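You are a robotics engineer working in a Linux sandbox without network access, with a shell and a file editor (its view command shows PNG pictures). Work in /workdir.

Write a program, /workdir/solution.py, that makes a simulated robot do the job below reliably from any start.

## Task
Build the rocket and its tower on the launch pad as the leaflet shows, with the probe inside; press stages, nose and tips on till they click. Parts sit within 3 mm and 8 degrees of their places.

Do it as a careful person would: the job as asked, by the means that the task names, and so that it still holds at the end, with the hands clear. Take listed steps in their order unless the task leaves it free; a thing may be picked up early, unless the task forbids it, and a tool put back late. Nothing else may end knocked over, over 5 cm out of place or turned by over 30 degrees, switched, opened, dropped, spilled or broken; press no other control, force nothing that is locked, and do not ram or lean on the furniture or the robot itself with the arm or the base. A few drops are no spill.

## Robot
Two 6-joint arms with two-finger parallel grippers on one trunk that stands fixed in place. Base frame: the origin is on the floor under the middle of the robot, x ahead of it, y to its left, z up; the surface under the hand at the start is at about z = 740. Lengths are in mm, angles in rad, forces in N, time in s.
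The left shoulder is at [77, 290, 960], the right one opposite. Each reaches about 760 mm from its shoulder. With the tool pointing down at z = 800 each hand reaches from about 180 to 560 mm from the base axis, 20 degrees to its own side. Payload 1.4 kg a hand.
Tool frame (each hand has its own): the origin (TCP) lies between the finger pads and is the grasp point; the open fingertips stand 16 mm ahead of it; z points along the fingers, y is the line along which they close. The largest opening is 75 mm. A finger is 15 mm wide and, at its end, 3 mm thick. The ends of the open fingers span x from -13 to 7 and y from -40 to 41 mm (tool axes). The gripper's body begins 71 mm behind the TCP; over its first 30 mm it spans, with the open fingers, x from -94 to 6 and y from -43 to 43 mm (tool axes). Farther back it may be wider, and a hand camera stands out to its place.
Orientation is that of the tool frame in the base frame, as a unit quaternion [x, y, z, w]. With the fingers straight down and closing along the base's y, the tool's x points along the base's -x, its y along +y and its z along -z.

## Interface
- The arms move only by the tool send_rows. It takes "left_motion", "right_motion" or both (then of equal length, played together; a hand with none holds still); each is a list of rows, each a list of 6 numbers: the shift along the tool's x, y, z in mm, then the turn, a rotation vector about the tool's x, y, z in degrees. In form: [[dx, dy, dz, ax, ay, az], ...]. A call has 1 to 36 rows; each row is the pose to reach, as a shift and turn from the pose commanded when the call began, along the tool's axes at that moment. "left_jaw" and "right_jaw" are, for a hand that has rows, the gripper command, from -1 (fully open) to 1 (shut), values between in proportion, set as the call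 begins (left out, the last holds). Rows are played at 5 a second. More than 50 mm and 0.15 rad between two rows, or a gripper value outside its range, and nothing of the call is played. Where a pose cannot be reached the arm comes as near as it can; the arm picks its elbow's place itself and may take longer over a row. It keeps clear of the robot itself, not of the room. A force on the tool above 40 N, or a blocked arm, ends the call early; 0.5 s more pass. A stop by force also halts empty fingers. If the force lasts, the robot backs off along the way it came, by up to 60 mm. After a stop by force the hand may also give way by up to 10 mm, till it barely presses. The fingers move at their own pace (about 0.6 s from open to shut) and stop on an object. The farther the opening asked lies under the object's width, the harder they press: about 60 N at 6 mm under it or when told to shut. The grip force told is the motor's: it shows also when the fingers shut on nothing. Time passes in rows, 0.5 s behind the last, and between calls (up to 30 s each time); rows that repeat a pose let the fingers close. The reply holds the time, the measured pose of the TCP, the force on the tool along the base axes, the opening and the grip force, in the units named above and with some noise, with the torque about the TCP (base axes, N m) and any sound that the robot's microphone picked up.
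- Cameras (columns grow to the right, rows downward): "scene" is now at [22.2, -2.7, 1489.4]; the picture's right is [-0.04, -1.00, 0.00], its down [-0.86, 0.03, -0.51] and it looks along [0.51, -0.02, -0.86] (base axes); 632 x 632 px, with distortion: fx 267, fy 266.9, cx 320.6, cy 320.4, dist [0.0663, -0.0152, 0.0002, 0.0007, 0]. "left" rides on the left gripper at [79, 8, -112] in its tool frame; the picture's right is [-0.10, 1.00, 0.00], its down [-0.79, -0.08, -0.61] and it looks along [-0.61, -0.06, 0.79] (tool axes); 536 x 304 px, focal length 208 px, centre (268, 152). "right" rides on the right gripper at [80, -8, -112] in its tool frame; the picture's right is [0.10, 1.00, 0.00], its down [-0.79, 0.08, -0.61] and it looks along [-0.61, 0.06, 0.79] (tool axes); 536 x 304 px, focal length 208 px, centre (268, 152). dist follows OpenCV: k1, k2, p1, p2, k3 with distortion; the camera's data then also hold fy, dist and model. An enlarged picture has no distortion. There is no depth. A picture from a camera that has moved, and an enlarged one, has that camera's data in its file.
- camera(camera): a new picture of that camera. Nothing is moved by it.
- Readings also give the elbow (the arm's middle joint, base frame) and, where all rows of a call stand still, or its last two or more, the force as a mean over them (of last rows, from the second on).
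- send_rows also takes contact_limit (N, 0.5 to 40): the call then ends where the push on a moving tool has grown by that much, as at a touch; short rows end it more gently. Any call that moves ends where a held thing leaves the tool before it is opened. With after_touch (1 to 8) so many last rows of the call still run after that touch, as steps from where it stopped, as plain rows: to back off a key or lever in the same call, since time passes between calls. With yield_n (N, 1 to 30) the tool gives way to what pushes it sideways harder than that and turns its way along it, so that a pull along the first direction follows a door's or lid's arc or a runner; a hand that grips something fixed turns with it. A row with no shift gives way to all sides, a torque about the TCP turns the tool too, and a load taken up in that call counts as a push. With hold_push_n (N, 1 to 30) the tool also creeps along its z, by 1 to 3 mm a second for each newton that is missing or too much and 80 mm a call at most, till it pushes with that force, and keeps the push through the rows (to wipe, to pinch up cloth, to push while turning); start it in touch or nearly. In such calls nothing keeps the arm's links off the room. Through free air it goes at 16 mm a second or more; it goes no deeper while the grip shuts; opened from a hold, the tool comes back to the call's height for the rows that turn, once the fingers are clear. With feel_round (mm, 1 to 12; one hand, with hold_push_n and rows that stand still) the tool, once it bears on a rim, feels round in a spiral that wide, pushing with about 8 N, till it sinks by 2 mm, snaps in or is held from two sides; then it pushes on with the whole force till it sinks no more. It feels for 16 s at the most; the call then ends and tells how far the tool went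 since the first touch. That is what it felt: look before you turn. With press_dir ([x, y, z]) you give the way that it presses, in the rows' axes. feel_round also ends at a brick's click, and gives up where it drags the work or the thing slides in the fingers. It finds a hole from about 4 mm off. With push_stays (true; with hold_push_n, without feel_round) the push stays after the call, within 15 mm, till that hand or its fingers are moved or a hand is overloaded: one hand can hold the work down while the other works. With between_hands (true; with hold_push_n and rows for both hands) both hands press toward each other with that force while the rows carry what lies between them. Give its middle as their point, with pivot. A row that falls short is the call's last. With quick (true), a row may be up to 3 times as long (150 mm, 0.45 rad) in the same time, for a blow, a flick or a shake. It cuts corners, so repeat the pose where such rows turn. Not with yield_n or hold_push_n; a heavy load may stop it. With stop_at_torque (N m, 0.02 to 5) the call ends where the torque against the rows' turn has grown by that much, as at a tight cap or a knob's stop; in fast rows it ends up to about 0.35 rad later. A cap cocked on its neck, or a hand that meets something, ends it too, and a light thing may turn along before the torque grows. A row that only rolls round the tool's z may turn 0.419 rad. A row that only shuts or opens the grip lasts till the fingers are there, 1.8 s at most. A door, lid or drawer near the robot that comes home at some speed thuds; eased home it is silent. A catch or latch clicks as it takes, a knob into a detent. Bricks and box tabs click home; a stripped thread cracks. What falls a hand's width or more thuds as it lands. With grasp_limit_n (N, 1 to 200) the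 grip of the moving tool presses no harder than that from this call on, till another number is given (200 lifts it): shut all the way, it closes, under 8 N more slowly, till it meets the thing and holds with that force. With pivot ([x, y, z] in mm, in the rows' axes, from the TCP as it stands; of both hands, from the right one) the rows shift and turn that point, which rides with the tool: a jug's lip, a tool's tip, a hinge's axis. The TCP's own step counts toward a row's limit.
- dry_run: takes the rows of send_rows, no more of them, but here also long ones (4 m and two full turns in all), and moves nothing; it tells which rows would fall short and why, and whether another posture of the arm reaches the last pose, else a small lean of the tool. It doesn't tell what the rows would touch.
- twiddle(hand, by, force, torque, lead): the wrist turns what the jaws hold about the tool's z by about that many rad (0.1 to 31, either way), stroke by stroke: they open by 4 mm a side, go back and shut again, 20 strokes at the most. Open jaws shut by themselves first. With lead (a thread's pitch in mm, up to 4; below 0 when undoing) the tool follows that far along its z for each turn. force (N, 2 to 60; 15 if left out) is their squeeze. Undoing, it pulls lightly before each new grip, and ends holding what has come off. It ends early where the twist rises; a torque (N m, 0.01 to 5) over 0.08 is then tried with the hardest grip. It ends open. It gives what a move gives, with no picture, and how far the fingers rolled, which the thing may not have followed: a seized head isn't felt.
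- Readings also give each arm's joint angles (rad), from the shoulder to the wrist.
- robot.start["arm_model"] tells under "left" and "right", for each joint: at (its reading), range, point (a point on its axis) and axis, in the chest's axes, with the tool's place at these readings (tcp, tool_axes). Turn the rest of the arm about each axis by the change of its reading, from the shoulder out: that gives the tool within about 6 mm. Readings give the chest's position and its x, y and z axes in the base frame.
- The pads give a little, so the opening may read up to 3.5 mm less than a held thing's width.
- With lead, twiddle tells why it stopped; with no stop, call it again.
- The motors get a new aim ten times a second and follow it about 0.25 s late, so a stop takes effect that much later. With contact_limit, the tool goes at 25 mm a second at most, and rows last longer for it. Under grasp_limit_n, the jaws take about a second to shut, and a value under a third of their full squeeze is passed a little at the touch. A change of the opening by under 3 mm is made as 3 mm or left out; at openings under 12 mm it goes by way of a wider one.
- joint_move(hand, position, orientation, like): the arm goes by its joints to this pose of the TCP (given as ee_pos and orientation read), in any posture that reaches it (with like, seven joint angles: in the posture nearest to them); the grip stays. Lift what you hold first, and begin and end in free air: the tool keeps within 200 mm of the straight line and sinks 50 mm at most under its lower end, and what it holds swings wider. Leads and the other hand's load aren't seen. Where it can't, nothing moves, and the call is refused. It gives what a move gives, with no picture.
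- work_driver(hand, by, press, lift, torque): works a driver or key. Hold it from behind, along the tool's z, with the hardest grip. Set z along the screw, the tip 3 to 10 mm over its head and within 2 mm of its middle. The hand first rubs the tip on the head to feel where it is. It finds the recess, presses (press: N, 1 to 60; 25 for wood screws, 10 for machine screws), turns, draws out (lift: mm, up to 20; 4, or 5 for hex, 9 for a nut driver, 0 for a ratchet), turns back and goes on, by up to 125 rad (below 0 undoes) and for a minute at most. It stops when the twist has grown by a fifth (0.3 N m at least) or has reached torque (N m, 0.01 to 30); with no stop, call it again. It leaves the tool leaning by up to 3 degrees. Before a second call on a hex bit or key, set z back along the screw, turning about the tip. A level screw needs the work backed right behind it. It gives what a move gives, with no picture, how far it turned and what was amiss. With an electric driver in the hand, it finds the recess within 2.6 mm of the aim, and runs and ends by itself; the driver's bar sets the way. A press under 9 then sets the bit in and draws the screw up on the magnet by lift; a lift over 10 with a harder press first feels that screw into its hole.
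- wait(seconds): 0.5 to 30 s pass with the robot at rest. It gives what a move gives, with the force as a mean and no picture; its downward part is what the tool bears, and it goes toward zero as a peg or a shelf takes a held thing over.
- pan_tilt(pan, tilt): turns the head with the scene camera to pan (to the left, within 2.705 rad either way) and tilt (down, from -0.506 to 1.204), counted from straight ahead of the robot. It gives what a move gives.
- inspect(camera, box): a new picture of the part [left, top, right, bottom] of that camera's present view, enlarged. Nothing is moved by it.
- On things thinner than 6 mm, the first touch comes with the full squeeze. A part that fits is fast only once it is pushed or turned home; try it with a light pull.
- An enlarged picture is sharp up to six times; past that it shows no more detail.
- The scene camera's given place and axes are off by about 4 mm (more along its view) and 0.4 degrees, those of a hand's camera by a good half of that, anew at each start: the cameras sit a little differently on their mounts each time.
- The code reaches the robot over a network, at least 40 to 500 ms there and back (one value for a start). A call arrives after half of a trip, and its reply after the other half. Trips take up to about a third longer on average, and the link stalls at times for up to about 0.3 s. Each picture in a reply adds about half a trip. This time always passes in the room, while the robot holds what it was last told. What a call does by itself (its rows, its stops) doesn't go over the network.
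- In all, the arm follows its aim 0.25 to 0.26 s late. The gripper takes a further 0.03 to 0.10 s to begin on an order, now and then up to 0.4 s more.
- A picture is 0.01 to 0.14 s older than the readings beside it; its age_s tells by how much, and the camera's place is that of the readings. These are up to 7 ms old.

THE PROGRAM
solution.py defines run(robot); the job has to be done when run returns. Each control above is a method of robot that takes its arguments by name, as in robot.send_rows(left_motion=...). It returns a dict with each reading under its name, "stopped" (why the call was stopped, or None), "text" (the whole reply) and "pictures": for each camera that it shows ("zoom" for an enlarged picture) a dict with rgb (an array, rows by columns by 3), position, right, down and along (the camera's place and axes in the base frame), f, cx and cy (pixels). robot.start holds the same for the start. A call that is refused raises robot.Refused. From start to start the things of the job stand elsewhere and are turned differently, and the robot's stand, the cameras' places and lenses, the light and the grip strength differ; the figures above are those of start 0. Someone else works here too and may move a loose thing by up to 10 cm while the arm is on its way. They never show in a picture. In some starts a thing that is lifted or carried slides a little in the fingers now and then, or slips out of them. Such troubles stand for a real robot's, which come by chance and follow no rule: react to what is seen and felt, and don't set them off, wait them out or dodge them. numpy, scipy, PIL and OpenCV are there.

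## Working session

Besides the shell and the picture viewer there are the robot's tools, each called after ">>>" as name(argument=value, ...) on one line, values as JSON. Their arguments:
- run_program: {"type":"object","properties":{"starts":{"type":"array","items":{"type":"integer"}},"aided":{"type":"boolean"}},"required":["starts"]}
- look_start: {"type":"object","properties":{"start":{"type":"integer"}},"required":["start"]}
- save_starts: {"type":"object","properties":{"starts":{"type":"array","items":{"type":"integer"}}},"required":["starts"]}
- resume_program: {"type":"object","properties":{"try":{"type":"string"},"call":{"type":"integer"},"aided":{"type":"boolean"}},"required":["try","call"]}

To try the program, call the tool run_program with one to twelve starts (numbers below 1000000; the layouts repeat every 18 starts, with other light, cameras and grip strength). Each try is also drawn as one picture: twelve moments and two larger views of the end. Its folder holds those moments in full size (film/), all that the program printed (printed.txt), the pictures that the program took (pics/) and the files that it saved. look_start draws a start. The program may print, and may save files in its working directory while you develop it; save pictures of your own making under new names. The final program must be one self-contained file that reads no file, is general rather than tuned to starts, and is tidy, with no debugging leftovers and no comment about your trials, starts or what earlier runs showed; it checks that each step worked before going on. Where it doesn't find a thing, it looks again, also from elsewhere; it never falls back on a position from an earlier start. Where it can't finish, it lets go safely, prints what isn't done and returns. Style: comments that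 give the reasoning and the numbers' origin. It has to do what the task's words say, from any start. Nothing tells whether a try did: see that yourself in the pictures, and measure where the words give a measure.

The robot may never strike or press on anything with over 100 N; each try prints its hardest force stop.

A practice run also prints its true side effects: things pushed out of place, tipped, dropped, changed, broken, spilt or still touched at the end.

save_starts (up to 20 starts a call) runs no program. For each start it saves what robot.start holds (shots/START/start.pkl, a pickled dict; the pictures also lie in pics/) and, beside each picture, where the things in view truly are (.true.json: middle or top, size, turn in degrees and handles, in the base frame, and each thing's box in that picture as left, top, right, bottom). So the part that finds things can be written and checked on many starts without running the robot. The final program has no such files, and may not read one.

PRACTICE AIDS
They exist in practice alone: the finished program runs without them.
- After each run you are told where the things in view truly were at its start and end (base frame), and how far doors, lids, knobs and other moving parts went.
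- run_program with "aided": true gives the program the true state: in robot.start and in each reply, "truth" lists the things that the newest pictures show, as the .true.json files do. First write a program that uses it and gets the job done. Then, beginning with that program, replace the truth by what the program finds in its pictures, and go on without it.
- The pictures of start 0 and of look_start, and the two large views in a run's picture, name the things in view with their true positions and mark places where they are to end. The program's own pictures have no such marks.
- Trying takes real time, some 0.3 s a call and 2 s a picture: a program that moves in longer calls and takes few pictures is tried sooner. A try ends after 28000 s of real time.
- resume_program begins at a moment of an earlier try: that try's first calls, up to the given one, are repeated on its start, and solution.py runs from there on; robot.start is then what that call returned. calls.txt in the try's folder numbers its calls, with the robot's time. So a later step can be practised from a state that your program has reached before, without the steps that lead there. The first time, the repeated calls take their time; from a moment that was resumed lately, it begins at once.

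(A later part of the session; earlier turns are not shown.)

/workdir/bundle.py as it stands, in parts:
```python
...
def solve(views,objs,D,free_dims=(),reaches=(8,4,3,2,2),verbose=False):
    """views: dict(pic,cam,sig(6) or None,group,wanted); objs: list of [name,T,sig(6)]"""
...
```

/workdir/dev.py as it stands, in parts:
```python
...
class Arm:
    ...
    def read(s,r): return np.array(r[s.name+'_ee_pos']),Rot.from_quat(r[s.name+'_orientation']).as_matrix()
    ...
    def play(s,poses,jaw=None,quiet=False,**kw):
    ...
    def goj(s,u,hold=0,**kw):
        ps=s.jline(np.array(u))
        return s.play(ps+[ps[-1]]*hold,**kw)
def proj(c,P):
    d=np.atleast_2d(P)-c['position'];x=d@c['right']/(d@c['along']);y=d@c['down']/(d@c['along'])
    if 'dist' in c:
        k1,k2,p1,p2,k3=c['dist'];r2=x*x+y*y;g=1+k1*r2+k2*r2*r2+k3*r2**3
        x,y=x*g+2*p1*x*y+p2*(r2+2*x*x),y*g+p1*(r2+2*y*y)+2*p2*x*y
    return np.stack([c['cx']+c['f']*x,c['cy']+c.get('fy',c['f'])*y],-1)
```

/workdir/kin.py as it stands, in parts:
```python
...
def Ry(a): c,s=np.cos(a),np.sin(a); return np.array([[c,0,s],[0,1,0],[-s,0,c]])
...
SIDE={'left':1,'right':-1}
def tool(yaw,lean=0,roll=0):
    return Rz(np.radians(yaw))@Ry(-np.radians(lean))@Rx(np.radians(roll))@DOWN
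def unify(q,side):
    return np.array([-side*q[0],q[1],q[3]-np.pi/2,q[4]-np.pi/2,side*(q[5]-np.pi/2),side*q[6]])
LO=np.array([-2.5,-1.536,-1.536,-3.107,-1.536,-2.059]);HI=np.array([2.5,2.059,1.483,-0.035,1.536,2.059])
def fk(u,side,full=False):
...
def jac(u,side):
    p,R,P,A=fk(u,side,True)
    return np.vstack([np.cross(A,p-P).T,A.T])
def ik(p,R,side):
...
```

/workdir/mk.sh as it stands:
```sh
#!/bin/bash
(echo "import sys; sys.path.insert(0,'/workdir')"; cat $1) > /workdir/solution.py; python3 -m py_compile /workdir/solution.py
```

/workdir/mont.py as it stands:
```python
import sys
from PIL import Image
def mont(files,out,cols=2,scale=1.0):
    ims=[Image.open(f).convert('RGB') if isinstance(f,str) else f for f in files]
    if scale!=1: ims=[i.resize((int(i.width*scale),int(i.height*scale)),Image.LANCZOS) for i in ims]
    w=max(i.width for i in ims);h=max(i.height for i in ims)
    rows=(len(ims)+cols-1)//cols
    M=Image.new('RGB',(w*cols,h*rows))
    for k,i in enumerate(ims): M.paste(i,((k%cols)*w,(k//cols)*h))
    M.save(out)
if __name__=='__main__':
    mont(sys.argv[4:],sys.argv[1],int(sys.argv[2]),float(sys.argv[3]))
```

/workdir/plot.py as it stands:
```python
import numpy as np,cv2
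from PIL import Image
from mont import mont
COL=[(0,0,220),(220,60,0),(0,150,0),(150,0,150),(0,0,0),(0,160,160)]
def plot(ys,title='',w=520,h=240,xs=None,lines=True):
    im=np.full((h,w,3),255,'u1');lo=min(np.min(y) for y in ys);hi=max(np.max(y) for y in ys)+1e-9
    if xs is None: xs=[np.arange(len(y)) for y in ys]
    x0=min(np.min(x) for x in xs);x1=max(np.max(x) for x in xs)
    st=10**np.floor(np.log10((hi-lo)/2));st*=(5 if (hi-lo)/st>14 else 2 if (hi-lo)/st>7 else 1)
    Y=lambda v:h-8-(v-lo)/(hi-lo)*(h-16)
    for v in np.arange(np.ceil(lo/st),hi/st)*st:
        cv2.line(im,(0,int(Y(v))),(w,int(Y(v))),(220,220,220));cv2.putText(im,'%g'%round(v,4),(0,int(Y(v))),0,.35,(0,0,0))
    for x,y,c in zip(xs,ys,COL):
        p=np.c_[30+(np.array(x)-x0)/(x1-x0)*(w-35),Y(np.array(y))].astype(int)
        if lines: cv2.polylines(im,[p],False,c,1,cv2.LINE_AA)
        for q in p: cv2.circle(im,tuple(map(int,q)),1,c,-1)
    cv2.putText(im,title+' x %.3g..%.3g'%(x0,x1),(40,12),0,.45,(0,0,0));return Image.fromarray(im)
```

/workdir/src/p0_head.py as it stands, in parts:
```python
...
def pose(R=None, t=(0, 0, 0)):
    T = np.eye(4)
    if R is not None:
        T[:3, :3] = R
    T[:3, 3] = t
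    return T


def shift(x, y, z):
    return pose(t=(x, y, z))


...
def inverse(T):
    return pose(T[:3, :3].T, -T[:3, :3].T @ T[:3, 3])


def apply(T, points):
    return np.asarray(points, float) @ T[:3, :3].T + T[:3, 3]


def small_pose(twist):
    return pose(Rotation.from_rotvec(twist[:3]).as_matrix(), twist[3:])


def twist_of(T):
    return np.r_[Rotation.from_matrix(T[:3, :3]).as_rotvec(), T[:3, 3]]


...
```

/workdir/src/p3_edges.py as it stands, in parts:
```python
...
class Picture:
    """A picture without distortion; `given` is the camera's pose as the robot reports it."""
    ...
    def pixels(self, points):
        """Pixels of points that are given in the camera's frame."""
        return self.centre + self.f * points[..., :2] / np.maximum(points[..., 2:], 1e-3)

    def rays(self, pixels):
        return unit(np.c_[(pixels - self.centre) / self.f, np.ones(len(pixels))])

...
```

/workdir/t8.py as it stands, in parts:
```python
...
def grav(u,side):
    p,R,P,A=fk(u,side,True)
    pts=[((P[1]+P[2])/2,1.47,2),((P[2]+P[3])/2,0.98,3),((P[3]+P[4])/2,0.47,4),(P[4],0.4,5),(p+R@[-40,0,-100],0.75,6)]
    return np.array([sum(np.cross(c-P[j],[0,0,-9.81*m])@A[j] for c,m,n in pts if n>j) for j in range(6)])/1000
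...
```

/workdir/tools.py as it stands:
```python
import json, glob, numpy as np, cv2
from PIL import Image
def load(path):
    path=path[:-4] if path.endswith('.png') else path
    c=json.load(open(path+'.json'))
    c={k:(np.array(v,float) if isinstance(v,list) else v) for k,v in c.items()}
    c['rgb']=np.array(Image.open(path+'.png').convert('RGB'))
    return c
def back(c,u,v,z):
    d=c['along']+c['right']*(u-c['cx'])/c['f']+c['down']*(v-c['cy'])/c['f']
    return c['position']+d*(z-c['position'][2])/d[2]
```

View /workdir/tmp/b.png

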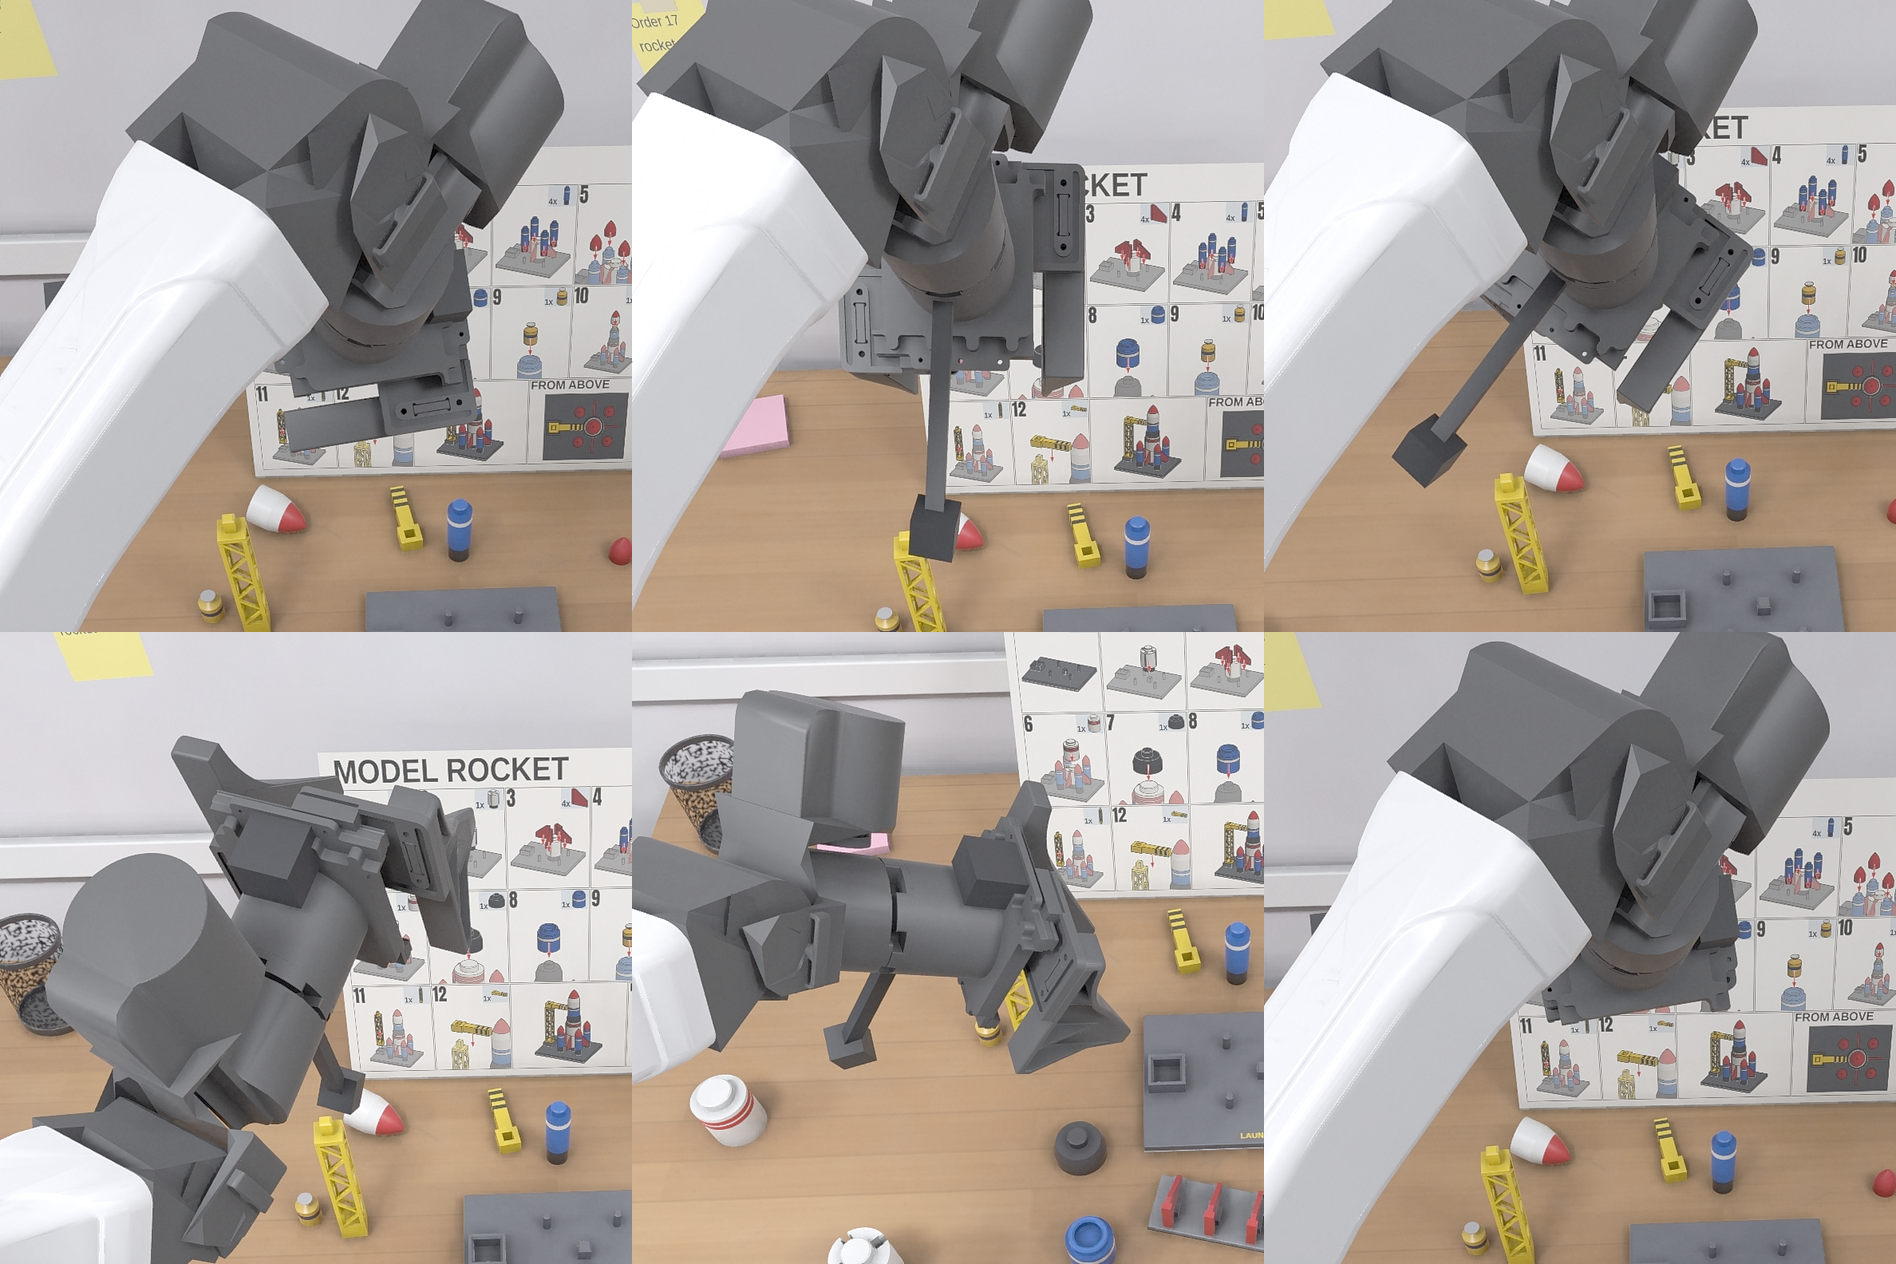

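View /workdir/tmp/a.png

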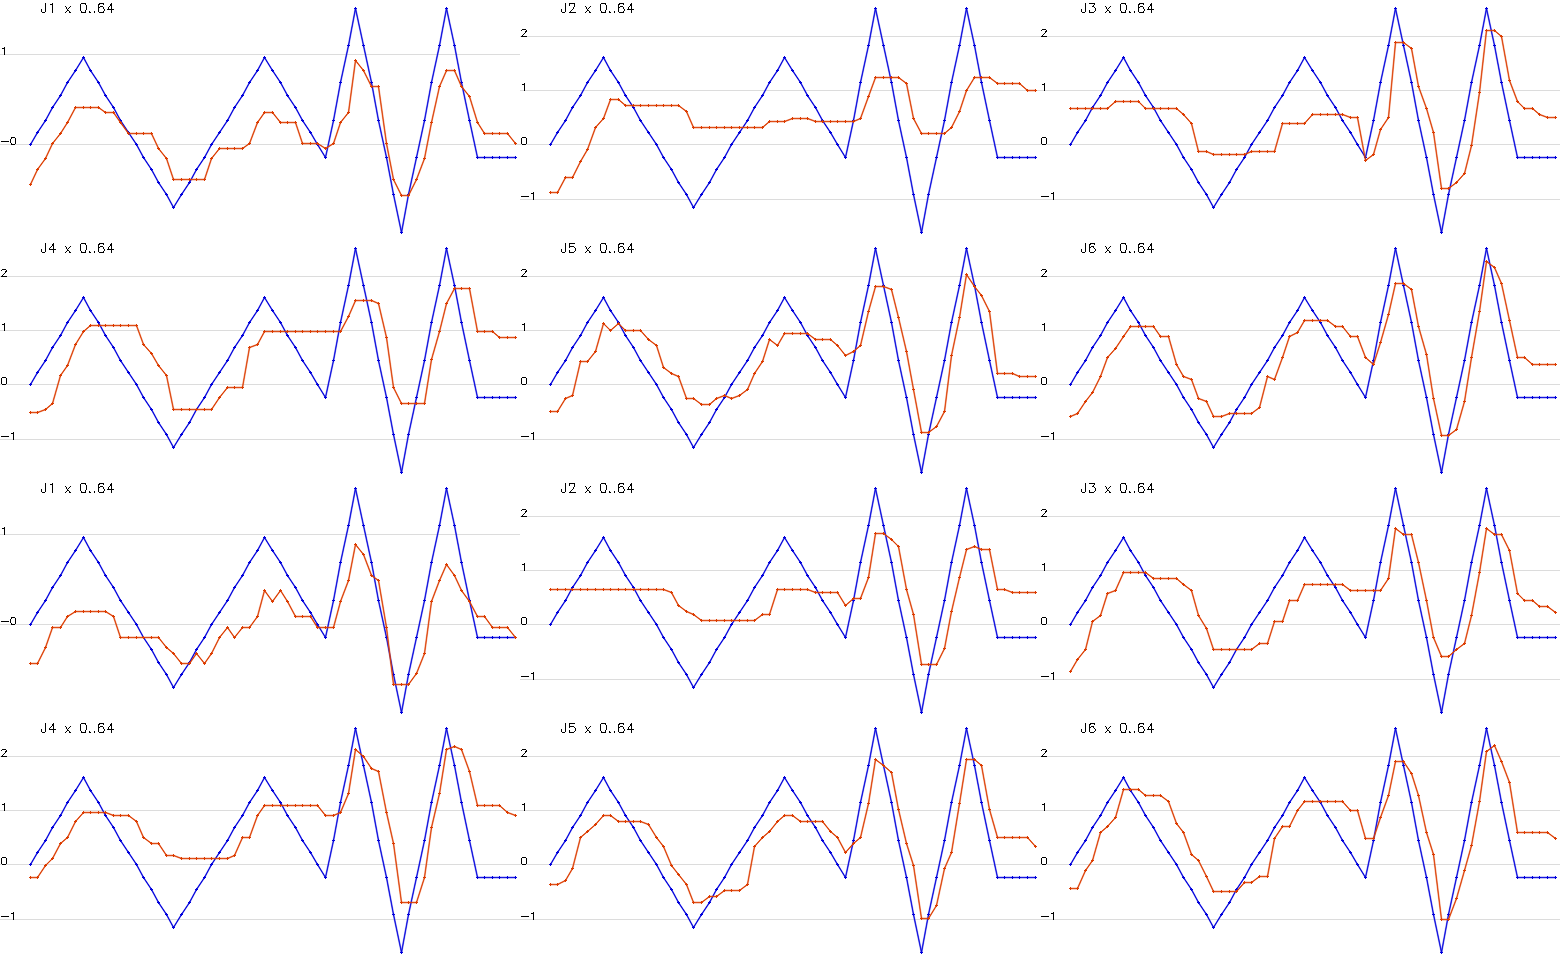

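```bash
cd /workdir && cat > body.py <<'E'
from dev import *
def run(robot):
    L=Arm(robot,'left');R=Arm(robot,'right')
    park=lambda A:A.goj([A.side*1.2,-0.15,0.1,-0.15,0,0],quiet=True)
    park(R)
    out={'shape':[],'pulse':[],'dither':[]}
    c=robot.camera(camera='scene')['pictures']['scene']
    strip=lambda r:{k:v for k,v in r.items() if k not in('pictures','truth')}
    for jaw in(-1,0.6):
      for a in(-40,50,5):
        W=np.array([430,170,1080.]);Rt=Ry(np.radians(-a))@tool(-90,90);p=W+Rt@[44,0,166]
        Rt=Ry(np.radians(a))@tool(-90,90)
        best=None
        for k in range(4):
            R2=Ry(k*np.pi/2)@Rt;p=W+R2@[44,0,166];u=ik(p,R2,1)
            if u is not None and np.all(u>LO) and np.all(u<HI) and (best is None or abs(u[5]-(a+40)/90+.7)<abs(best[0][5]-(a+40)/90+.7)): best=(u,p,R2)
        u=best[0].copy();u[5]={-40:-0.6,50:0.97,5:0.2}[a];p,Rt=fk(u,1)
        L.goj(u,hold=3,jaw=jaw,quiet=True)
        q=proj(c,np.array(p)+Rt@[-10,0,-80])[0]
        z=robot.inspect(camera='scene',box=[int(q[0]-65),int(q[1]-65),int(q[0]+65),int(q[1]+65)])['pictures']['zoom']
        print(Rt.T@(p-c['position'])/np.linalg.norm(p-c['position']))
        out['shape'].append(dict(pic=z,r=strip(L.r),cmd=u,hand=robot.camera(camera='left')['pictures']['left']))
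    def U():
        u=L.u();p,Rm=L.read(L.r);J=jac(u,1)[:3];return u+np.linalg.solve(J.T@J/.03**2+np.eye(6)/.0003**2,J.T@(p-fk(u,1)[0])/.03**2)
    bias=np.radians([0,.5,.25,.3,0,0])
    u=ik([500,50,900],tool(-30,30),1);L.goj(u,hold=3,jaw=1,quiet=True)
    for js in([0,3],[2,4],[1,5]):
      for rep in range(2):
        for s in(1,-1):
          for A in np.arange(.5,2.01,.15):
            u0=U();b=u0-bias;d=np.zeros(6);d[js]=s*np.radians(A)*np.array([.7,1.3,1,1,1,1])[js]
            L.play([fk(b,1),fk(b+d,1),fk(b,1)],quiet=True);out['pulse'].append(dict(js=js,d=d,u0=u0,u1=U()))
    rng=np.random.default_rng(0)
    for amp,n in((1.0,10),(1.5,10),(2.0,14)):
        for k in range(10):
            b=u+rng.normal(0,.01,6);f=np.radians([.5,1.2,-.9,.75,.7,-.65])
            L.play([fk(b+f*amp*(-1)**i*(1-.6*i/n),1) for i in range(n)]+[fk(b,1)],quiet=True);out['dither'].append(dict(amp=amp,b=b,u1=U()))
    pickle.dump(out,open('exp.pkl','wb'))
E
./mk.sh body.py
```

```text
(no output)
```

>>> run_program(starts=[0], aided=true)

```text
start 0: the program crashed; ended at 184 s after 154 calls; force stops 0; side effects: none; picture: runs/009_start0/film.png
truly, at the start (base frame, mm): rocket tail middle [321.0, 264.0, 774.0], turned -50.0 degrees; rocket fin middle [381.0, 17.0, 766.0], turned -15.0 degrees; rocket fin middle [372.0, -18.0, 766.0], turned -15.0 degrees; rocket fin middle [363.0, -53.0, 766.0], turned -15.0 degrees; rocket fin middle [354.0, -88.0, 766.0], turned -15.0 degrees; space probe middle [571.0, 192.0, 755.0], turned 36.0 degrees; side booster middle [638.0, -51.0, 777.0], turned 109.0 degrees; side booster middle [394.0, -323.0, 777.0], turned -126.0 degrees; side booster middle [360.0, -242.0, 777.0], turned 161.0 degrees; side booster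 middle [346.0, -148.0, 777.0], turned -145.0 degrees; launch tower middle [558.0, 149.0, 817.0], turned -85.0 degrees; tower arm middle [683.0, 4.0, 746.0], turned 11.0 degrees; lower tank middle [483.0, 416.0, 767.0], turned 57.0 degrees; tapered collar middle [440.0, 100.0, 755.0], turned -103.0 degrees; upper tank middle [342.0, 87.0, 759.0], turned -152.0 degrees; nose cone middle [682.0, 130.0, 758.0], turned -60.0 degrees
truly, at the end (base frame, mm): rocket tail middle [321.0, 264.0, 774.0], turned -50.0 degrees; rocket fin middle [381.0, 17.0, 766.0], turned -15.0 degrees; rocket fin middle [372.0, -18.0, 766.0], turned -15.0 degrees; rocket fin middle [363.0, -53.0, 766.0], turned -15.0 degrees; rocket fin middle [354.0, -88.0, 766.0], turned -15.0 degrees; space probe middle [571.0, 192.0, 755.0], turned 36.0 degrees; side booster middle [638.0, -51.0, 777.0], turned 109.0 degrees; side booster middle [394.0, -323.0, 777.0], turned -126.0 degrees; side booster middle [360.0, -242.0, 777.0], turned 161.0 degrees; side booster middle [346.0, -148.0, 777.0], turned -145.0 degrees; launch tower middle [558.0, 149.0, 817.0], turned -85.0 degrees; tower arm middle [683.0, 4.0, 746.0], turned 11.0 degrees; lower tank middle [483.0, 416.0, 767.0], turned 57.0 degrees; tapered collar middle [440.0, 100.0, 755.0], turned -103.0 degrees; upper tank middle [342.0, 87.0, 759.0], turned -152.0 degrees; nose cone middle [682.0, 130.0, 758.0], turned -60.0 degrees
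[ 0.99  0.17 -0.01]
[-0.11  0.99 -0.01]
[ 0.6   0.8  -0.01]
[ 0.99  0.17 -0.01]
[-0.11  0.99 -0.01]
[ 0.6   0.8  -0.01]
Traceback (most recent call last):
  File "solution.py", line 38, in run
    L.play([fk(b+f*amp*(-1)**i*(1-.6*i/n),1) for i in range(n)]+[fk(b,1)],quiet=True);out['dither'].append(dict(amp=amp,b=b,u1=U()))
    ~~~~~~^^^^^^^^^^^^^^^^^^^^^^^^^^^^^^^^^^^^^^^^^^^^^^^^^^^^^^^^^^^^^^^^^^^^^^^^^^^
  File "/workdir/dev.py", line 25, in play
    r=s.robot.send_rows(**a,**kw); s.r=r
Refused: row 1 steps farther than a row can; nothing moved
```

```bash
cd /workdir && python3 - <<'E'
s=open('body.py').read()
s=s.replace("def run(robot):","out={'shape':[],'pulse':[],'dither':[]}\ndef run(robot):\n    try: run2(robot)\n    finally: pickle.dump(out,open('exp.pkl','wb'))\ndef run2(robot):").replace("    out={'shape':[],'pulse':[],'dither':[]}\n","")
s=s.replace("((1.0,10),(1.5,10),(2.0,14))","((1.0,10),(1.4,10),(1.8,14))").replace("L.play([fk(b+f*amp","L.play([fk(b,1)]+[fk(b+f*amp").replace("[.5,1.2,-.9,.75,.7,-.65]","[.5,1.2,-.9,.75,.7,.65]").replace("quiet=True);out['dither']","quiet=True,quick=True);out['dither']")
open('body.py','w').write(s)
E
./mk.sh body.py; ls runs/009_start0/pics
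```

```text
000_left.json
000_left.png
000_right.json
000_right.png
000_scene.json
000_scene.png
002_scene.json
002_scene.png
005_zoom.json
005_zoom.png
006_left.json
006_left.png
008_zoom.json
008_zoom.png
009_left.json
009_left.png
012_zoom.json
012_zoom.png
013_left.json
013_left.png
015_zoom.json
015_zoom.png
016_left.json
016_left.png
019_zoom.json
019_zoom.png
020_left.json
020_left.png
022_zoom.json
022_zoom.png
023_left.json
023_left.png
```

>>> run_program(starts=[0], aided=true)

```text
start 0: the program ran to its end; ended at 280 s after 183 calls; force stops 0; side effects: none; picture: runs/010_start0/film.png
truly, at the start (base frame, mm): rocket tail middle [321.0, 264.0, 774.0], turned -50.0 degrees; rocket fin middle [381.0, 17.0, 766.0], turned -15.0 degrees; rocket fin middle [372.0, -18.0, 766.0], turned -15.0 degrees; rocket fin middle [363.0, -53.0, 766.0], turned -15.0 degrees; rocket fin middle [354.0, -88.0, 766.0], turned -15.0 degrees; space probe middle [571.0, 192.0, 755.0], turned 36.0 degrees; side booster middle [638.0, -51.0, 777.0], turned 109.0 degrees; side booster middle [394.0, -323.0, 777.0], turned -126.0 degrees; side booster middle [360.0, -242.0, 777.0], turned 161.0 degrees; side booster middle [346.0, -148.0, 777.0], turned -145.0 degrees; launch tower middle [558.0, 149.0, 817.0], turned -85.0 degrees; tower arm middle [683.0, 4.0, 746.0], turned 11.0 degrees; lower tank middle [483.0, 416.0, 767.0], turned 57.0 degrees; tapered collar middle [440.0, 100.0, 755.0], turned -103.0 degrees; upper tank middle [342.0, 87.0, 759.0], turned -152.0 degrees; nose cone middle [682.0, 130.0, 758.0], turned -60.0 degrees
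truly, at the end (base frame, mm): rocket tail middle [321.0, 264.0, 774.0], turned -50.0 degrees; rocket fin middle [381.0, 17.0, 766.0], turned -15.0 degrees; rocket fin middle [372.0, -18.0, 766.0], turned -15.0 degrees; rocket fin middle [363.0, -53.0, 766.0], turned -15.0 degrees; rocket fin middle [354.0, -88.0, 766.0], turned -15.0 degrees; space probe middle [571.0, 192.0, 755.0], turned 36.0 degrees; side booster middle [638.0, -51.0, 777.0], turned 109.0 degrees; side booster middle [394.0, -323.0, 777.0], turned -126.0 degrees; side booster middle [360.0, -242.0, 777.0], turned 161.0 degrees; side booster middle [346.0, -148.0, 777.0], turned -145.0 degrees; launch tower middle [558.0, 149.0, 817.0], turned -85.0 degrees; tower arm middle [683.0, 4.0, 746.0], turned 11.0 degrees; tapered collar middle [440.0, 100.0, 755.0], turned -103.0 degrees; upper tank middle [342.0, 87.0, 759.0], turned -152.0 degrees; nose cone middle [682.0, 130.0, 758.0], turned -60.0 degrees; booster tip middle [447.0, -381.0, 754.0], turned 110.0 degrees
[ 0.99  0.17 -0.01]
[-0.11  0.99 -0.01]
[ 0.6   0.8  -0.01]
[ 0.99  0.17 -0.01]
[-0.11  0.99 -0.01]
[ 0.6   0.8  -0.01]
```

```bash
cd /workdir && cat > t9.py <<'E'
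from dev import *
from plot import *
e=pickle.load(open('runs/010_start0/exp.pkl','rb'))
for j in range(6):
    P=[p for p in e['pulse'] if j in p['js']]
    print('J',j+1,np.degrees([abs(p['d'][j]) for p in P[:11]]))
    print(np.degrees([p['u1'][j]-p['u0'][j] for p in P]).reshape(4,-1))
for amp in(1.0,1.4,1.8):
    Dd=[d for d in e['dither'] if d['amp']==amp]
    x=np.degrees([d['u1']-d['b'] for d in Dd]);p=np.array([fk(d['u1'],1)[0]-fk(d['b'],1)[0] for d in Dd])
    print(amp,x.mean(0),x.std(0),p.mean(0),p.std(0))
ims=[Image.fromarray((255*(np.asarray(s['pic']['rgb'])/255.)**0.6).astype('u1')) for s in e['shape'][:6]]
mont(ims,'/workdir/tmp/b.png',3)
E
python3 t9.py
```

```text
J 1 [0.35 0.46 0.56 0.67 0.77 0.87 0.98 1.09 1.19 1.3  1.4 ]
[[ 0.09  0.04  0.02  0.03  0.02  0.01  0.04  0.03 -0.01 -0.02  0.09]
 [-0.02  0.04 -0.08  0.   -0.01 -0.04 -0.07 -0.03 -0.04 -0.21 -0.36]
 [-0.08 -0.03 -0.05 -0.07  0.01  0.03  0.06 -0.07 -0.01  0.02  0.05]
 [ 0.01 -0.09 -0.03 -0.1  -0.05 -0.02 -0.01 -0.   -0.1  -0.11 -0.12]]
J 2 [0.65 0.84 1.04 1.24 1.43 1.62 1.82 2.02 2.21 2.41 2.6 ]
[[-0.01  0.   -0.01 -0.    0.03  0.   -0.    0.    0.   -0.02  0.03]
 [-0.05 -0.   -0.02 -0.03 -0.02  0.    0.   -0.01 -0.   -0.21 -0.26]
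 [-0.01  0.01 -0.03 -0.01  0.    0.01 -0.02  0.01  0.01 -0.02  0.  ]
 [-0.04  0.01  0.   -0.02  0.    0.01 -0.02 -0.04 -0.18 -0.28 -0.28]]
J 3 [0.5  0.65 0.8  0.95 1.1  1.25 1.4  1.55 1.7  1.85 2.  ]
[[ 0.   -0.01 -0.   -0.01 -0.01  0.   -0.   -0.01  0.04  0.38  0.51]
 [-0.   -0.   -0.01 -0.08 -0.   -0.03 -0.06  0.05 -0.01 -0.24 -0.82]
 [-0.01 -0.   -0.    0.02  0.01 -0.01 -0.    0.22  0.01 -0.   -0.  ]
 [-0.02 -0.01 -0.01 -0.03 -0.01 -0.06 -0.   -0.11 -0.18 -0.02 -0.18]]
J 4 [0.5  0.65 0.8  0.95 1.1  1.25 1.4  1.55 1.7  1.85 2.  ]
[[-0.    0.   -0.02 -0.02  0.   -0.   -0.    0.    0.01  0.05  0.02]
 [ 0.01 -0.02 -0.   -0.   -0.03 -0.16 -0.2  -0.27 -0.28 -0.28 -0.24]
 [ 0.01 -0.   -0.   -0.   -0.   -0.    0.   -0.   -0.01  0.04  0.09]
 [-0.02 -0.02 -0.   -0.   -0.01 -0.   -0.18 -0.01 -0.19  0.   -0.28]]
J 5 [0.5  0.65 0.8  0.95 1.1  1.25 1.4  1.55 1.7  1.85 2.  ]
[[ 0.02 -0.01 -0.01  0.12  0.09  0.    0.12  0.18  0.22  0.29  0.3 ]
 [-0.1  -0.    0.   -0.08 -0.01 -0.    0.03 -0.24 -0.12 -0.28 -0.28]
 [-0.01  0.02 -0.   -0.    0.12  0.16  0.12  0.18  0.23  0.4   0.39]
 [ 0.01  0.   -0.01 -0.02 -0.    0.01 -0.22 -0.19 -0.22 -0.39 -0.46]]
J 6 [0.5  0.65 0.8  0.95 1.1  1.25 1.4  1.55 1.7  1.85 2.  ]
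[[ 0.    0.    0.   -0.    0.11  0.01  0.11  0.17  0.29  0.4   0.34]
 [ 0.    0.   -0.01  0.    0.   -0.24 -0.11 -0.17 -0.29 -0.52 -0.57]
 [ 0.    0.    0.05  0.    0.    0.12 -0.    0.23  0.17  0.41  0.4 ]
 [ 0.    0.    0.   -0.   -0.11 -0.11 -0.29 -0.28 -0.4  -0.52 -0.29]]
1.0 [-0.04 -0.37 -0.03  0.02 -0.08 -0.2 ] [0.27 0.3  0.34 0.47 0.26 0.25] [ 0.2  -0.63  3.23] [3.19 2.17 2.99]
1.4 [ 0.03  0.34  0.23  0.09 -0.06 -0.12] [0.14 0.57 0.29 0.35 0.2  0.22] [-1.5   1.04 -4.37] [2.3  0.92 4.07]
1.8 [ 0.    0.28  0.2   0.01 -0.02 -0.05] [0.12 0.33 0.22 0.35 0.22 0.2 ] [-1.11  0.64 -3.59] [1.87 1.44 3.62]
```

View /workdir/tmp/b.png

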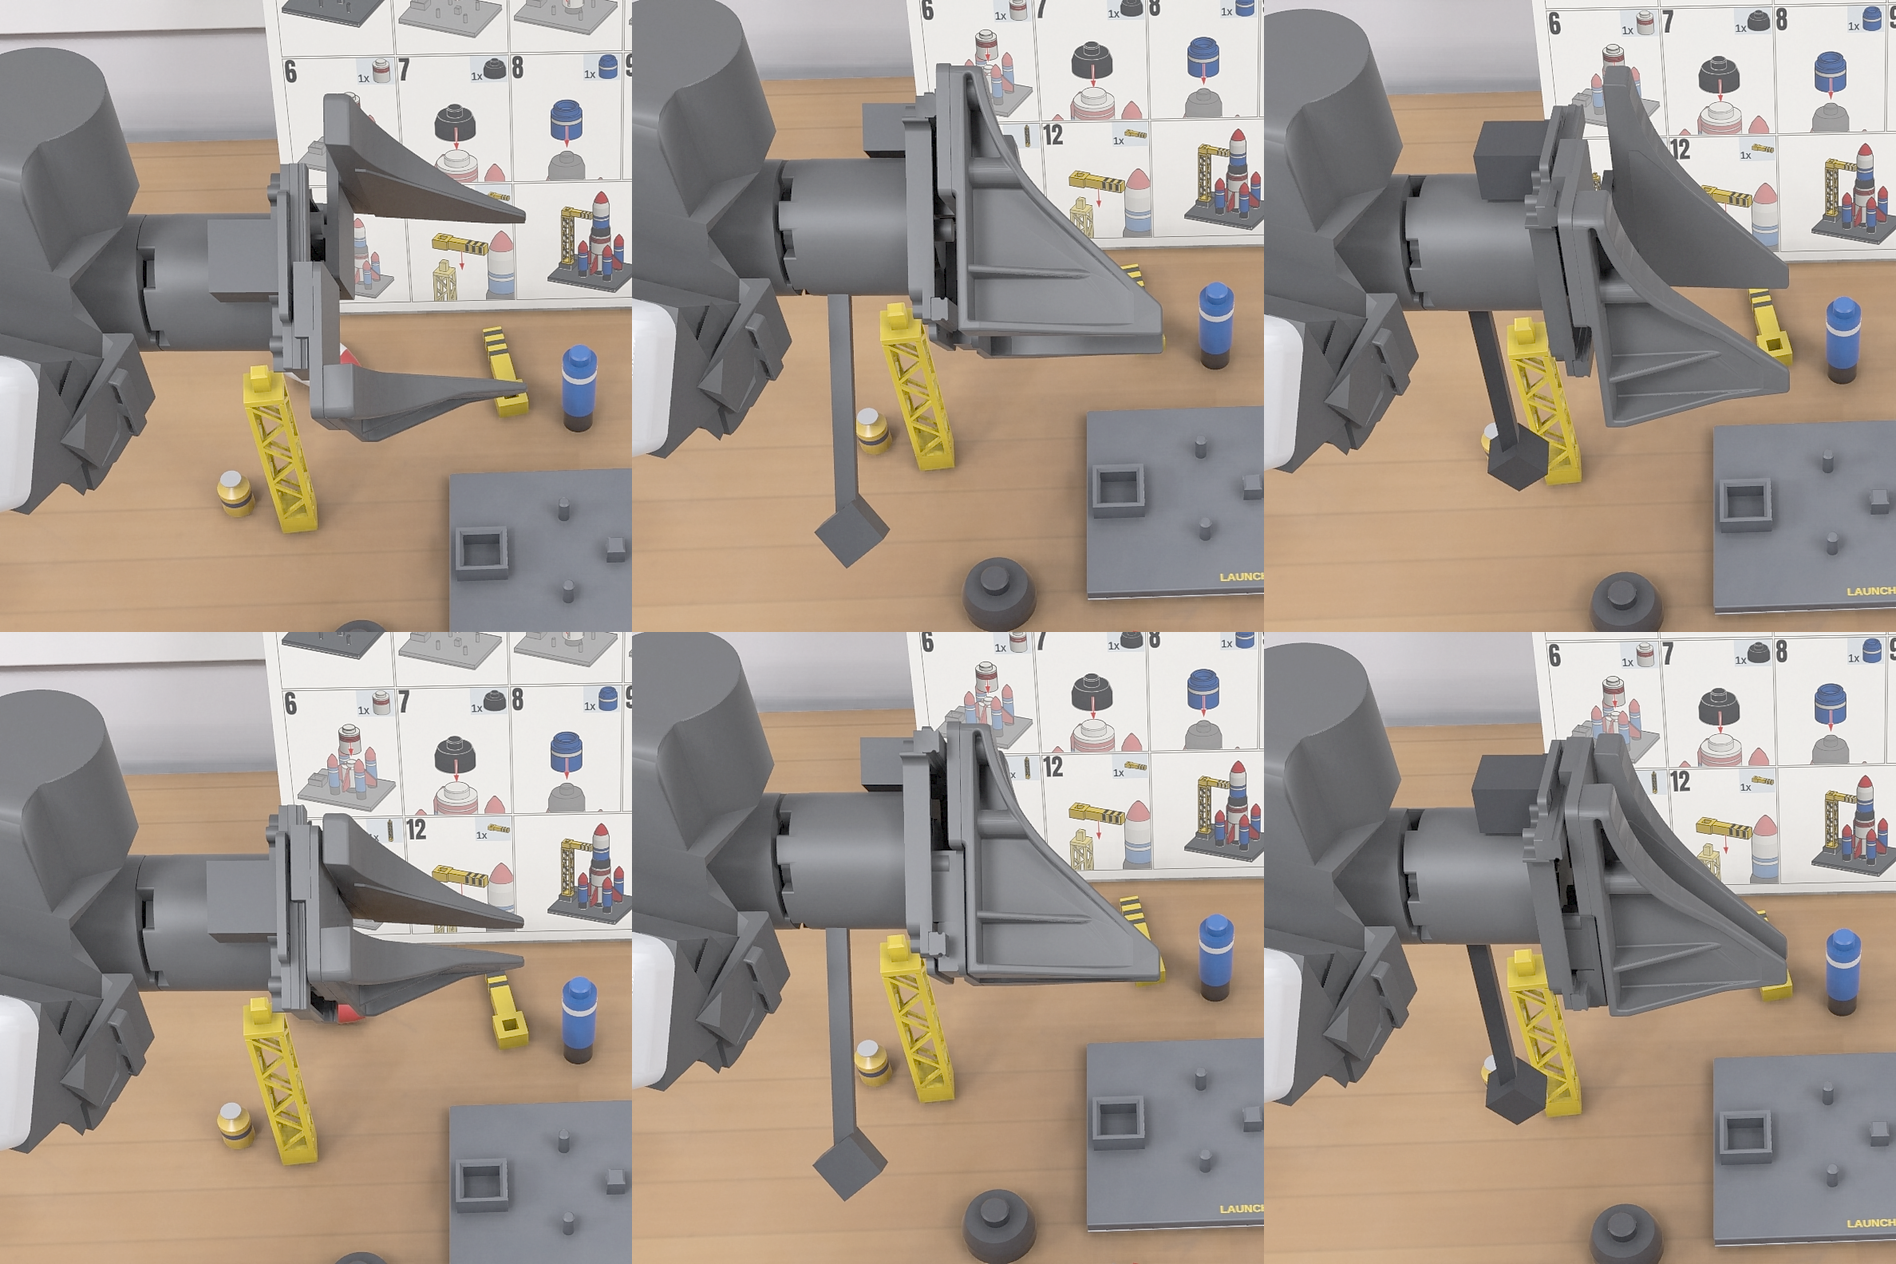

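```bash
cd /workdir && cat > t10.py <<'E'
from bundle import *
from kin import *
from scipy.optimize import least_squares
e=pickle.load(open('runs/010_start0/exp.pkl','rb'))
views,objs,D,sc=pickle.load(open('tmp/v1.pkl','rb'))
sc=shift(-4.3,-1.1,0)@sc
def true_tool(u):
    du=np.array([0.47,0.34+.25,0.07,0.97+.3,-1.86,0.46])*DEG
    T=pose(*fk(u+du,1)[::-1])
    return shift(60,300,960)@small_pose(np.array([0.11,-0.75,0.01,3.52,3.85,0.5])*[DEG,DEG,DEG,1,1,1])@shift(-60,-300,-960)@T
S=e['shape'];Ts=[true_tool(unify(s['r']['left_joint angles'],1)) for s in S];pics=[Picture(s['pic']) for s in S]
def tri(obs):
    # obs: (view, px, py in montage, side) ; y given relative to the pad face
    def res(x):
        r=[]
        for k,px,py,sd in obs:
            w=S[k]['r']['left_gripper_width']/2
            p=[x[0],sd*(w+x[1]),x[2]] if sd else x
            r+=list(pics[k].pixels(apply(inverse(sc)@Ts[k],p))-[px-632*(k%3),py-632*(k//3)])
        return r
    o=least_squares(res,np.zeros(3));return o.x,np.abs(o.fun).max().round(1)
print([s['r']['left_gripper_width'] for s in S])
print('tip far',tri([(0,525,387,-1),(1,1161,303,-1),(2,1788,370,-1),(4,1158,947,-1),(3,523,961,-1)]))
print('tip near',tri([(1,1162,336,-1),(2,1788,390,-1),(4,1159,979,-1),(5,1786,981,-1)]))
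print('tip other far',tri([(0,525,214,1),(2,1788,266,1),(3,523,921,1),(5,1786,938,1)]))
print('base near outer',tri([(1,955,323,-1),(2,1611,426,-1),(4,968,966,-1),(5,1613,1015,-1)]))
print('base far outer',tri([(0,325,418,-1),(1,955,64,-1),(2,1575,206,-1),(4,965,724,-1),(5,1580,802,-1)]))
print('base far outer front',tri([(0,352,417,-1),(1,983,68,-1),(2,1605,207,-1),(4,994,728,-1),(5,1610,803,-1)]))
print('base far inner front',tri([(0,352,367,-1),(2,1607,192,-1),(5,1612,787,-1),(3,351,957,-1)]))
print('cam cube',tri([(1,852,531,0),(2,1519,462,0)]))
for px,py in((1161,303),(1162,336),(1100,248),(1060,208),(1020,165),(998,120),(983,68),(955,64),(955,323),(905,120),(920,345),(863,103),(863,157),(780,160),(780,290),(815,532),(847,568),(889,530)):
    T=inverse(Ts[1])@sc;d=T[:3,:3]@pics[1].rays(np.array([[px-632,py]]))[0]
    print(px,py,*[(T[:3,3]+d*(y-T[1,3])/d[1])[[0,2]].round(0) for y in(-65,-40,0)])
E
python3 t10.py
```

```text
[75.1, 75.1, 75.1, 14.8, 14.8, 14.8]
tip far (array([-5.16,  2.53, 17.53]), np.float64(1.2))
tip near (array([ 7.71, -0.36, 17.79]), np.float64(1.4))
tip other far (array([-5.4 ,  0.91, 17.86]), np.float64(0.6))
base near outer (array([  4.9 ,  26.89, -59.06]), np.float64(4.4))
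base far outer (array([-94.28,  22.94, -60.23]), np.float64(8.1))
base far outer front (array([-93.1 ,  22.14, -49.32]), np.float64(9.0))
base far inner front (array([-95.74,  11.91, -49.56]), np.float64(14.3))
cam cube (array([  86.39,    4.62, -118.19]), np.float64(0.1))
1161 303 [-2. 18.] [-5. 18.] [-11.  18.]
1162 336 [11. 18.] [ 8. 18.] [ 3. 18.]
1100 248 [-23.  -5.] [-27.  -6.] [-34.  -8.]
1060 208 [-38. -20.] [-43. -22.] [-51. -25.]
1020 165 [-54. -35.] [-60. -38.] [-70. -42.]
998 120 [-71. -43.] [-78. -46.] [-88. -51.]
983 68 [-90. -48.] [-98. -51.] [-110.  -57.]
955 64 [-92. -59.] [-99. -63.] [-112.  -69.]
955 323 [  5. -61.] [  2. -65.] [ -3. -71.]
905 120 [-71. -78.] [-78. -83.] [-89. -90.]
920 345 [ 13. -74.] [ 11. -79.] [  6. -86.]
863 103 [-77. -94.] [-85. -99.] [ -96. -108.]
863 157 [-57. -94.] [ -64. -100.] [ -73. -108.]
780 160 [ -56. -125.] [ -63. -132.] [ -72. -144.]
780 290 [  -8. -127.] [ -12. -134.] [ -17. -145.]
815 532 [  84. -116.] [  85. -123.] [  86. -133.]
847 568 [  98. -104.] [ 100. -110.] [ 102. -120.]
889 530 [ 84. -88.] [ 85. -93.] [  86. -101.]
```

```bash
cd /workdir && cat > t11.py <<'E'
from bundle import *
from kin import *
exec(open('t8.py').read().split("for arm in SIDE")[0].split("pickle.load(open('tmp/cams0b.pkl','rb'))")[1])
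out=pickle.load(open('tmp/cams0b.pkl','rb'))
for arm in SIDE:
    side=SIDE[arm];O=[o for o in out if o['arm']==arm and o['tag']!='settle']
    rd=lambda r:pose(Rotation.from_quat(r[arm+'_orientation']).as_matrix(),r[arm+'_ee_pos'])
    for nm,M in(('ee',[inverse(rd(o['r']))@o['given'] for o in O]),('fk',[inverse(pose(*fk(o['u'],side)[::-1]))@o['given'] for o in O]),('ee-fk',[inverse(pose(*fk(o['u'],side)[::-1]))@rd(o['r']) for o in O])):
        mount=M[0]@small_pose(np.mean([twist_of(inverse(M[0])@m) for m in M],0))
        print(arm,nm,mount[:3,3],twist_of(mount)[:3]/DEG,np.std([twist_of(inverse(mount)@m) for m in M],0)*[57,57,57,1,1,1])
    for s in range(0,18,2):
        st=pickle.load(open(f'shots/{s}/start.pkl','rb'));g=Picture(st['pictures'][arm]).given
        m=inverse(pose(*fk(unify(st[arm+'_joint angles'],side),side)[::-1]))@g;print('  ',m[:3,3],twist_of(m)[:3]/DEG)
    A=[o for o in out if o['arm']==arm]
    P=[(a,b) for a,b in zip(A,A[1:]) if b['tag']=='pose' and a['tag']!='settle']
    for j in range(6):
        Q=[(np.sign(b['cmd'][j]-a['cmd'][j]),grav(b['u'],side)[j],(b['u'][j]-b['cmd'][j])/DEG) for a,b in P if abs(b['cmd'][j]-a['cmd'][j])>4*DEG]
        s,g,l=np.array(Q).T
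        X=np.c_[1+0*s,-s,g,-s*abs(g)]
        x=np.linalg.lstsq(X[:,:2],l,rcond=None)[0];y=np.linalg.lstsq(X,l,rcond=1e-3)[0]
        print(j,x,(l-X[:,:2]@x).std().round(2),y,(l-X@y).std().round(2))
E
python3 t11.py
```

```text
left ee [  79.66    7.37 -111.6 ] [-28.47 -31.38  91.83] [0.05 0.05 0.05 0.22 0.26 0.23]
left fk [  79.71    7.32 -111.57] [-28.47 -31.39  91.84] [0.06 0.04 0.05 0.23 0.28 0.29]
left ee-fk [ 0.05 -0.08  0.03] [ 0.01 -0.    0.01] [0.06 0.06 0.07 0.27 0.21 0.27]
   [  79.72    7.39 -111.97] [-28.52 -31.41  91.82]
   [  79.99    8.16 -111.71] [-28.52 -31.39  91.79]
   [  79.83    8.3  -112.15] [-28.4  -31.33  91.74]
   [  79.18    8.06 -111.81] [-28.34 -31.37  91.76]
   [  79.89    7.73 -112.19] [-28.47 -31.33  91.66]
   [  79.22    8.19 -111.64] [-28.47 -31.35  91.78]
   [  79.2     7.63 -112.09] [-28.31 -31.35  91.67]
   [  79.7     7.82 -111.9 ] [-28.52 -31.4   91.67]
   [  79.64    8.33 -112.08] [-28.43 -31.55  91.7 ]
0 [-0.06  0.24] 0.24 [-0.06  0.24  0.    0.  ] 0.24
1 [-0.16  0.98] 0.39 [-0.03  0.27  0.    0.1 ] 0.31
2 [0.29 0.94] 0.63 [-0.69 -2.37  0.18  0.61] 0.63
3 [0.01 0.78] 0.35 [-0.01  0.61 -0.07  0.69] 0.33
4 [0.09 0.71] 0.14 [0.04 0.61 0.47 0.63] 0.13
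5 [0.03 0.56] 0.26 [  0.04   0.62  22.1  -18.73] 0.24
right ee [  79.55   -7.4  -112.17] [-30.59 -27.71  81.16] [0.06 0.06 0.05 0.29 0.24 0.26]
right fk [  79.52   -7.4  -112.16] [-30.59 -27.71  81.16] [0.05 0.06 0.05 0.27 0.3  0.36]
right ee-fk [-0.03  0.02  0.01] [-0.01 -0.   -0.  ] [0.07 0.06 0.06 0.32 0.24 0.26]
   [  79.4    -7.29 -112.42] [-30.68 -27.78  81.13]
   [  79.28   -8.28 -112.33] [-30.63 -27.79  81.23]
   [  79.42   -7.99 -112.31] [-30.58 -27.62  81.04]
   [  79.79   -8.   -112.16] [-30.46 -27.72  81.21]
   [  79.22   -7.73 -112.1 ] [-30.48 -27.56  81.01]
   [  79.65   -8.05 -112.13] [-30.65 -27.72  81.12]
   [  79.76   -7.41 -112.28] [-30.49 -27.62  80.97]
   [  79.03   -7.88 -111.93] [-30.53 -27.71  81.13]
   [  79.54   -7.79 -112.39] [-30.55 -27.92  81.15]
0 [0.04 0.22] 0.21 [0.04 0.22 0.   0.  ] 0.21
1 [0.06 0.93] 0.35 [-0.16  0.36  0.04  0.08] 0.28
2 [0.   0.79] 0.38 [-0.59 -0.3   0.11  0.2 ] 0.38
3 [0.14 0.57] 0.27 [ 0.22  0.39 -0.54  0.8 ] 0.24
4 [-0.13  0.64] 0.17 [-0.06  0.49  1.28  0.24] 0.13
5 [-0.04  0.58] 0.2 [-0.04  0.57 -7.58  5.79] 0.2
```

```bash
cd /workdir && cat > body.py <<'E'
from dev import *
out={'pulse':[],'slow':[]}
def run(robot):
    try: run2(robot)
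    finally: pickle.dump(out,open('exp.pkl','wb'))
def run2(robot):
    L=Arm(robot,'left');R=Arm(robot,'right')
    park=lambda A:A.goj([A.side*1.2,-0.15,0.1,-0.15,0,0],quiet=True)
    def U(L):
        u=L.u();p,Rm=L.read(L.r);J=jac(u,L.side)[:3];return u+np.linalg.solve(J.T@J/.1**2+np.eye(6)/.0004**2,J.T@(p-fk(u,L.side)[0])/.1**2)
    rng=np.random.default_rng(0)
    f=np.radians([.45,1.2,.9,.75,.65,.6])
    for A,B in((L,R),(R,L)):
      park(B)
      for p,Rt in(([500,50*A.side,980],tool(-30*A.side,30)),([350,250*A.side,960],tool(30,5))):
        u=ik(p,Rt,A.side);A.goj(u,hold=3,jaw=1,quiet=True)
        t=A.r['clock'];r=robot.joint_move(hand=A.name,position=[float(x) for x in p],orientation=[float(x) for x in Rot.from_matrix(Rt).as_quat()]);A.r=r;print('jm',r['clock']-t,A.read(r)[0]-p)
        for k in range(110):
            u0=U(A);on=rng.random(6)<.5;s=np.where(rng.random(6)<.5+np.clip((u-u0)/.05,-.4,.4),1,-1)*on
            d=np.radians(rng.uniform(.3,1.1,6)**2)*s;n=1+k%2;a=s*f*(rng.uniform(1.0,2.2,6) if n==1 else rng.uniform(.7,1.6,6))
            A.play([fk(u0+d+a,A.side)]*n+[fk(u0+d,A.side)],quiet=True,quick=False) if np.abs((d+a)[1:4].sum())<.11 else None
            out['pulse'].append(dict(arm=A.name,d=d,a=a,n=n,u0=u0,u1=U(A),t=A.r['clock']))
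        for k in range(16):
            u0=U(A);t=ik(np.array(p)+rng.normal(0,8,3)+[0,0,20*(-1)**k],Rt,A.side);s=np.where(abs(t-u0)>.003,np.sign(t-u0),0);n=(3,6)[k//2%2]
            A.play([fk(u0+(t-u0)*x+s*f*.8,A.side) for x in 1-(1-np.arange(1,n+1)/n)**1.5]+[fk(t+s*f*.8,A.side),fk(t,A.side)],quiet=True);out['slow'].append(dict(arm=A.name,t=t,u0=u0,u1=U(A),n=n))
    print(robot.dry_run(right_motion=[[0,0,1,0,0,0]])['text'][:300])
E
./mk.sh body.py
```

```text
(no output)
```

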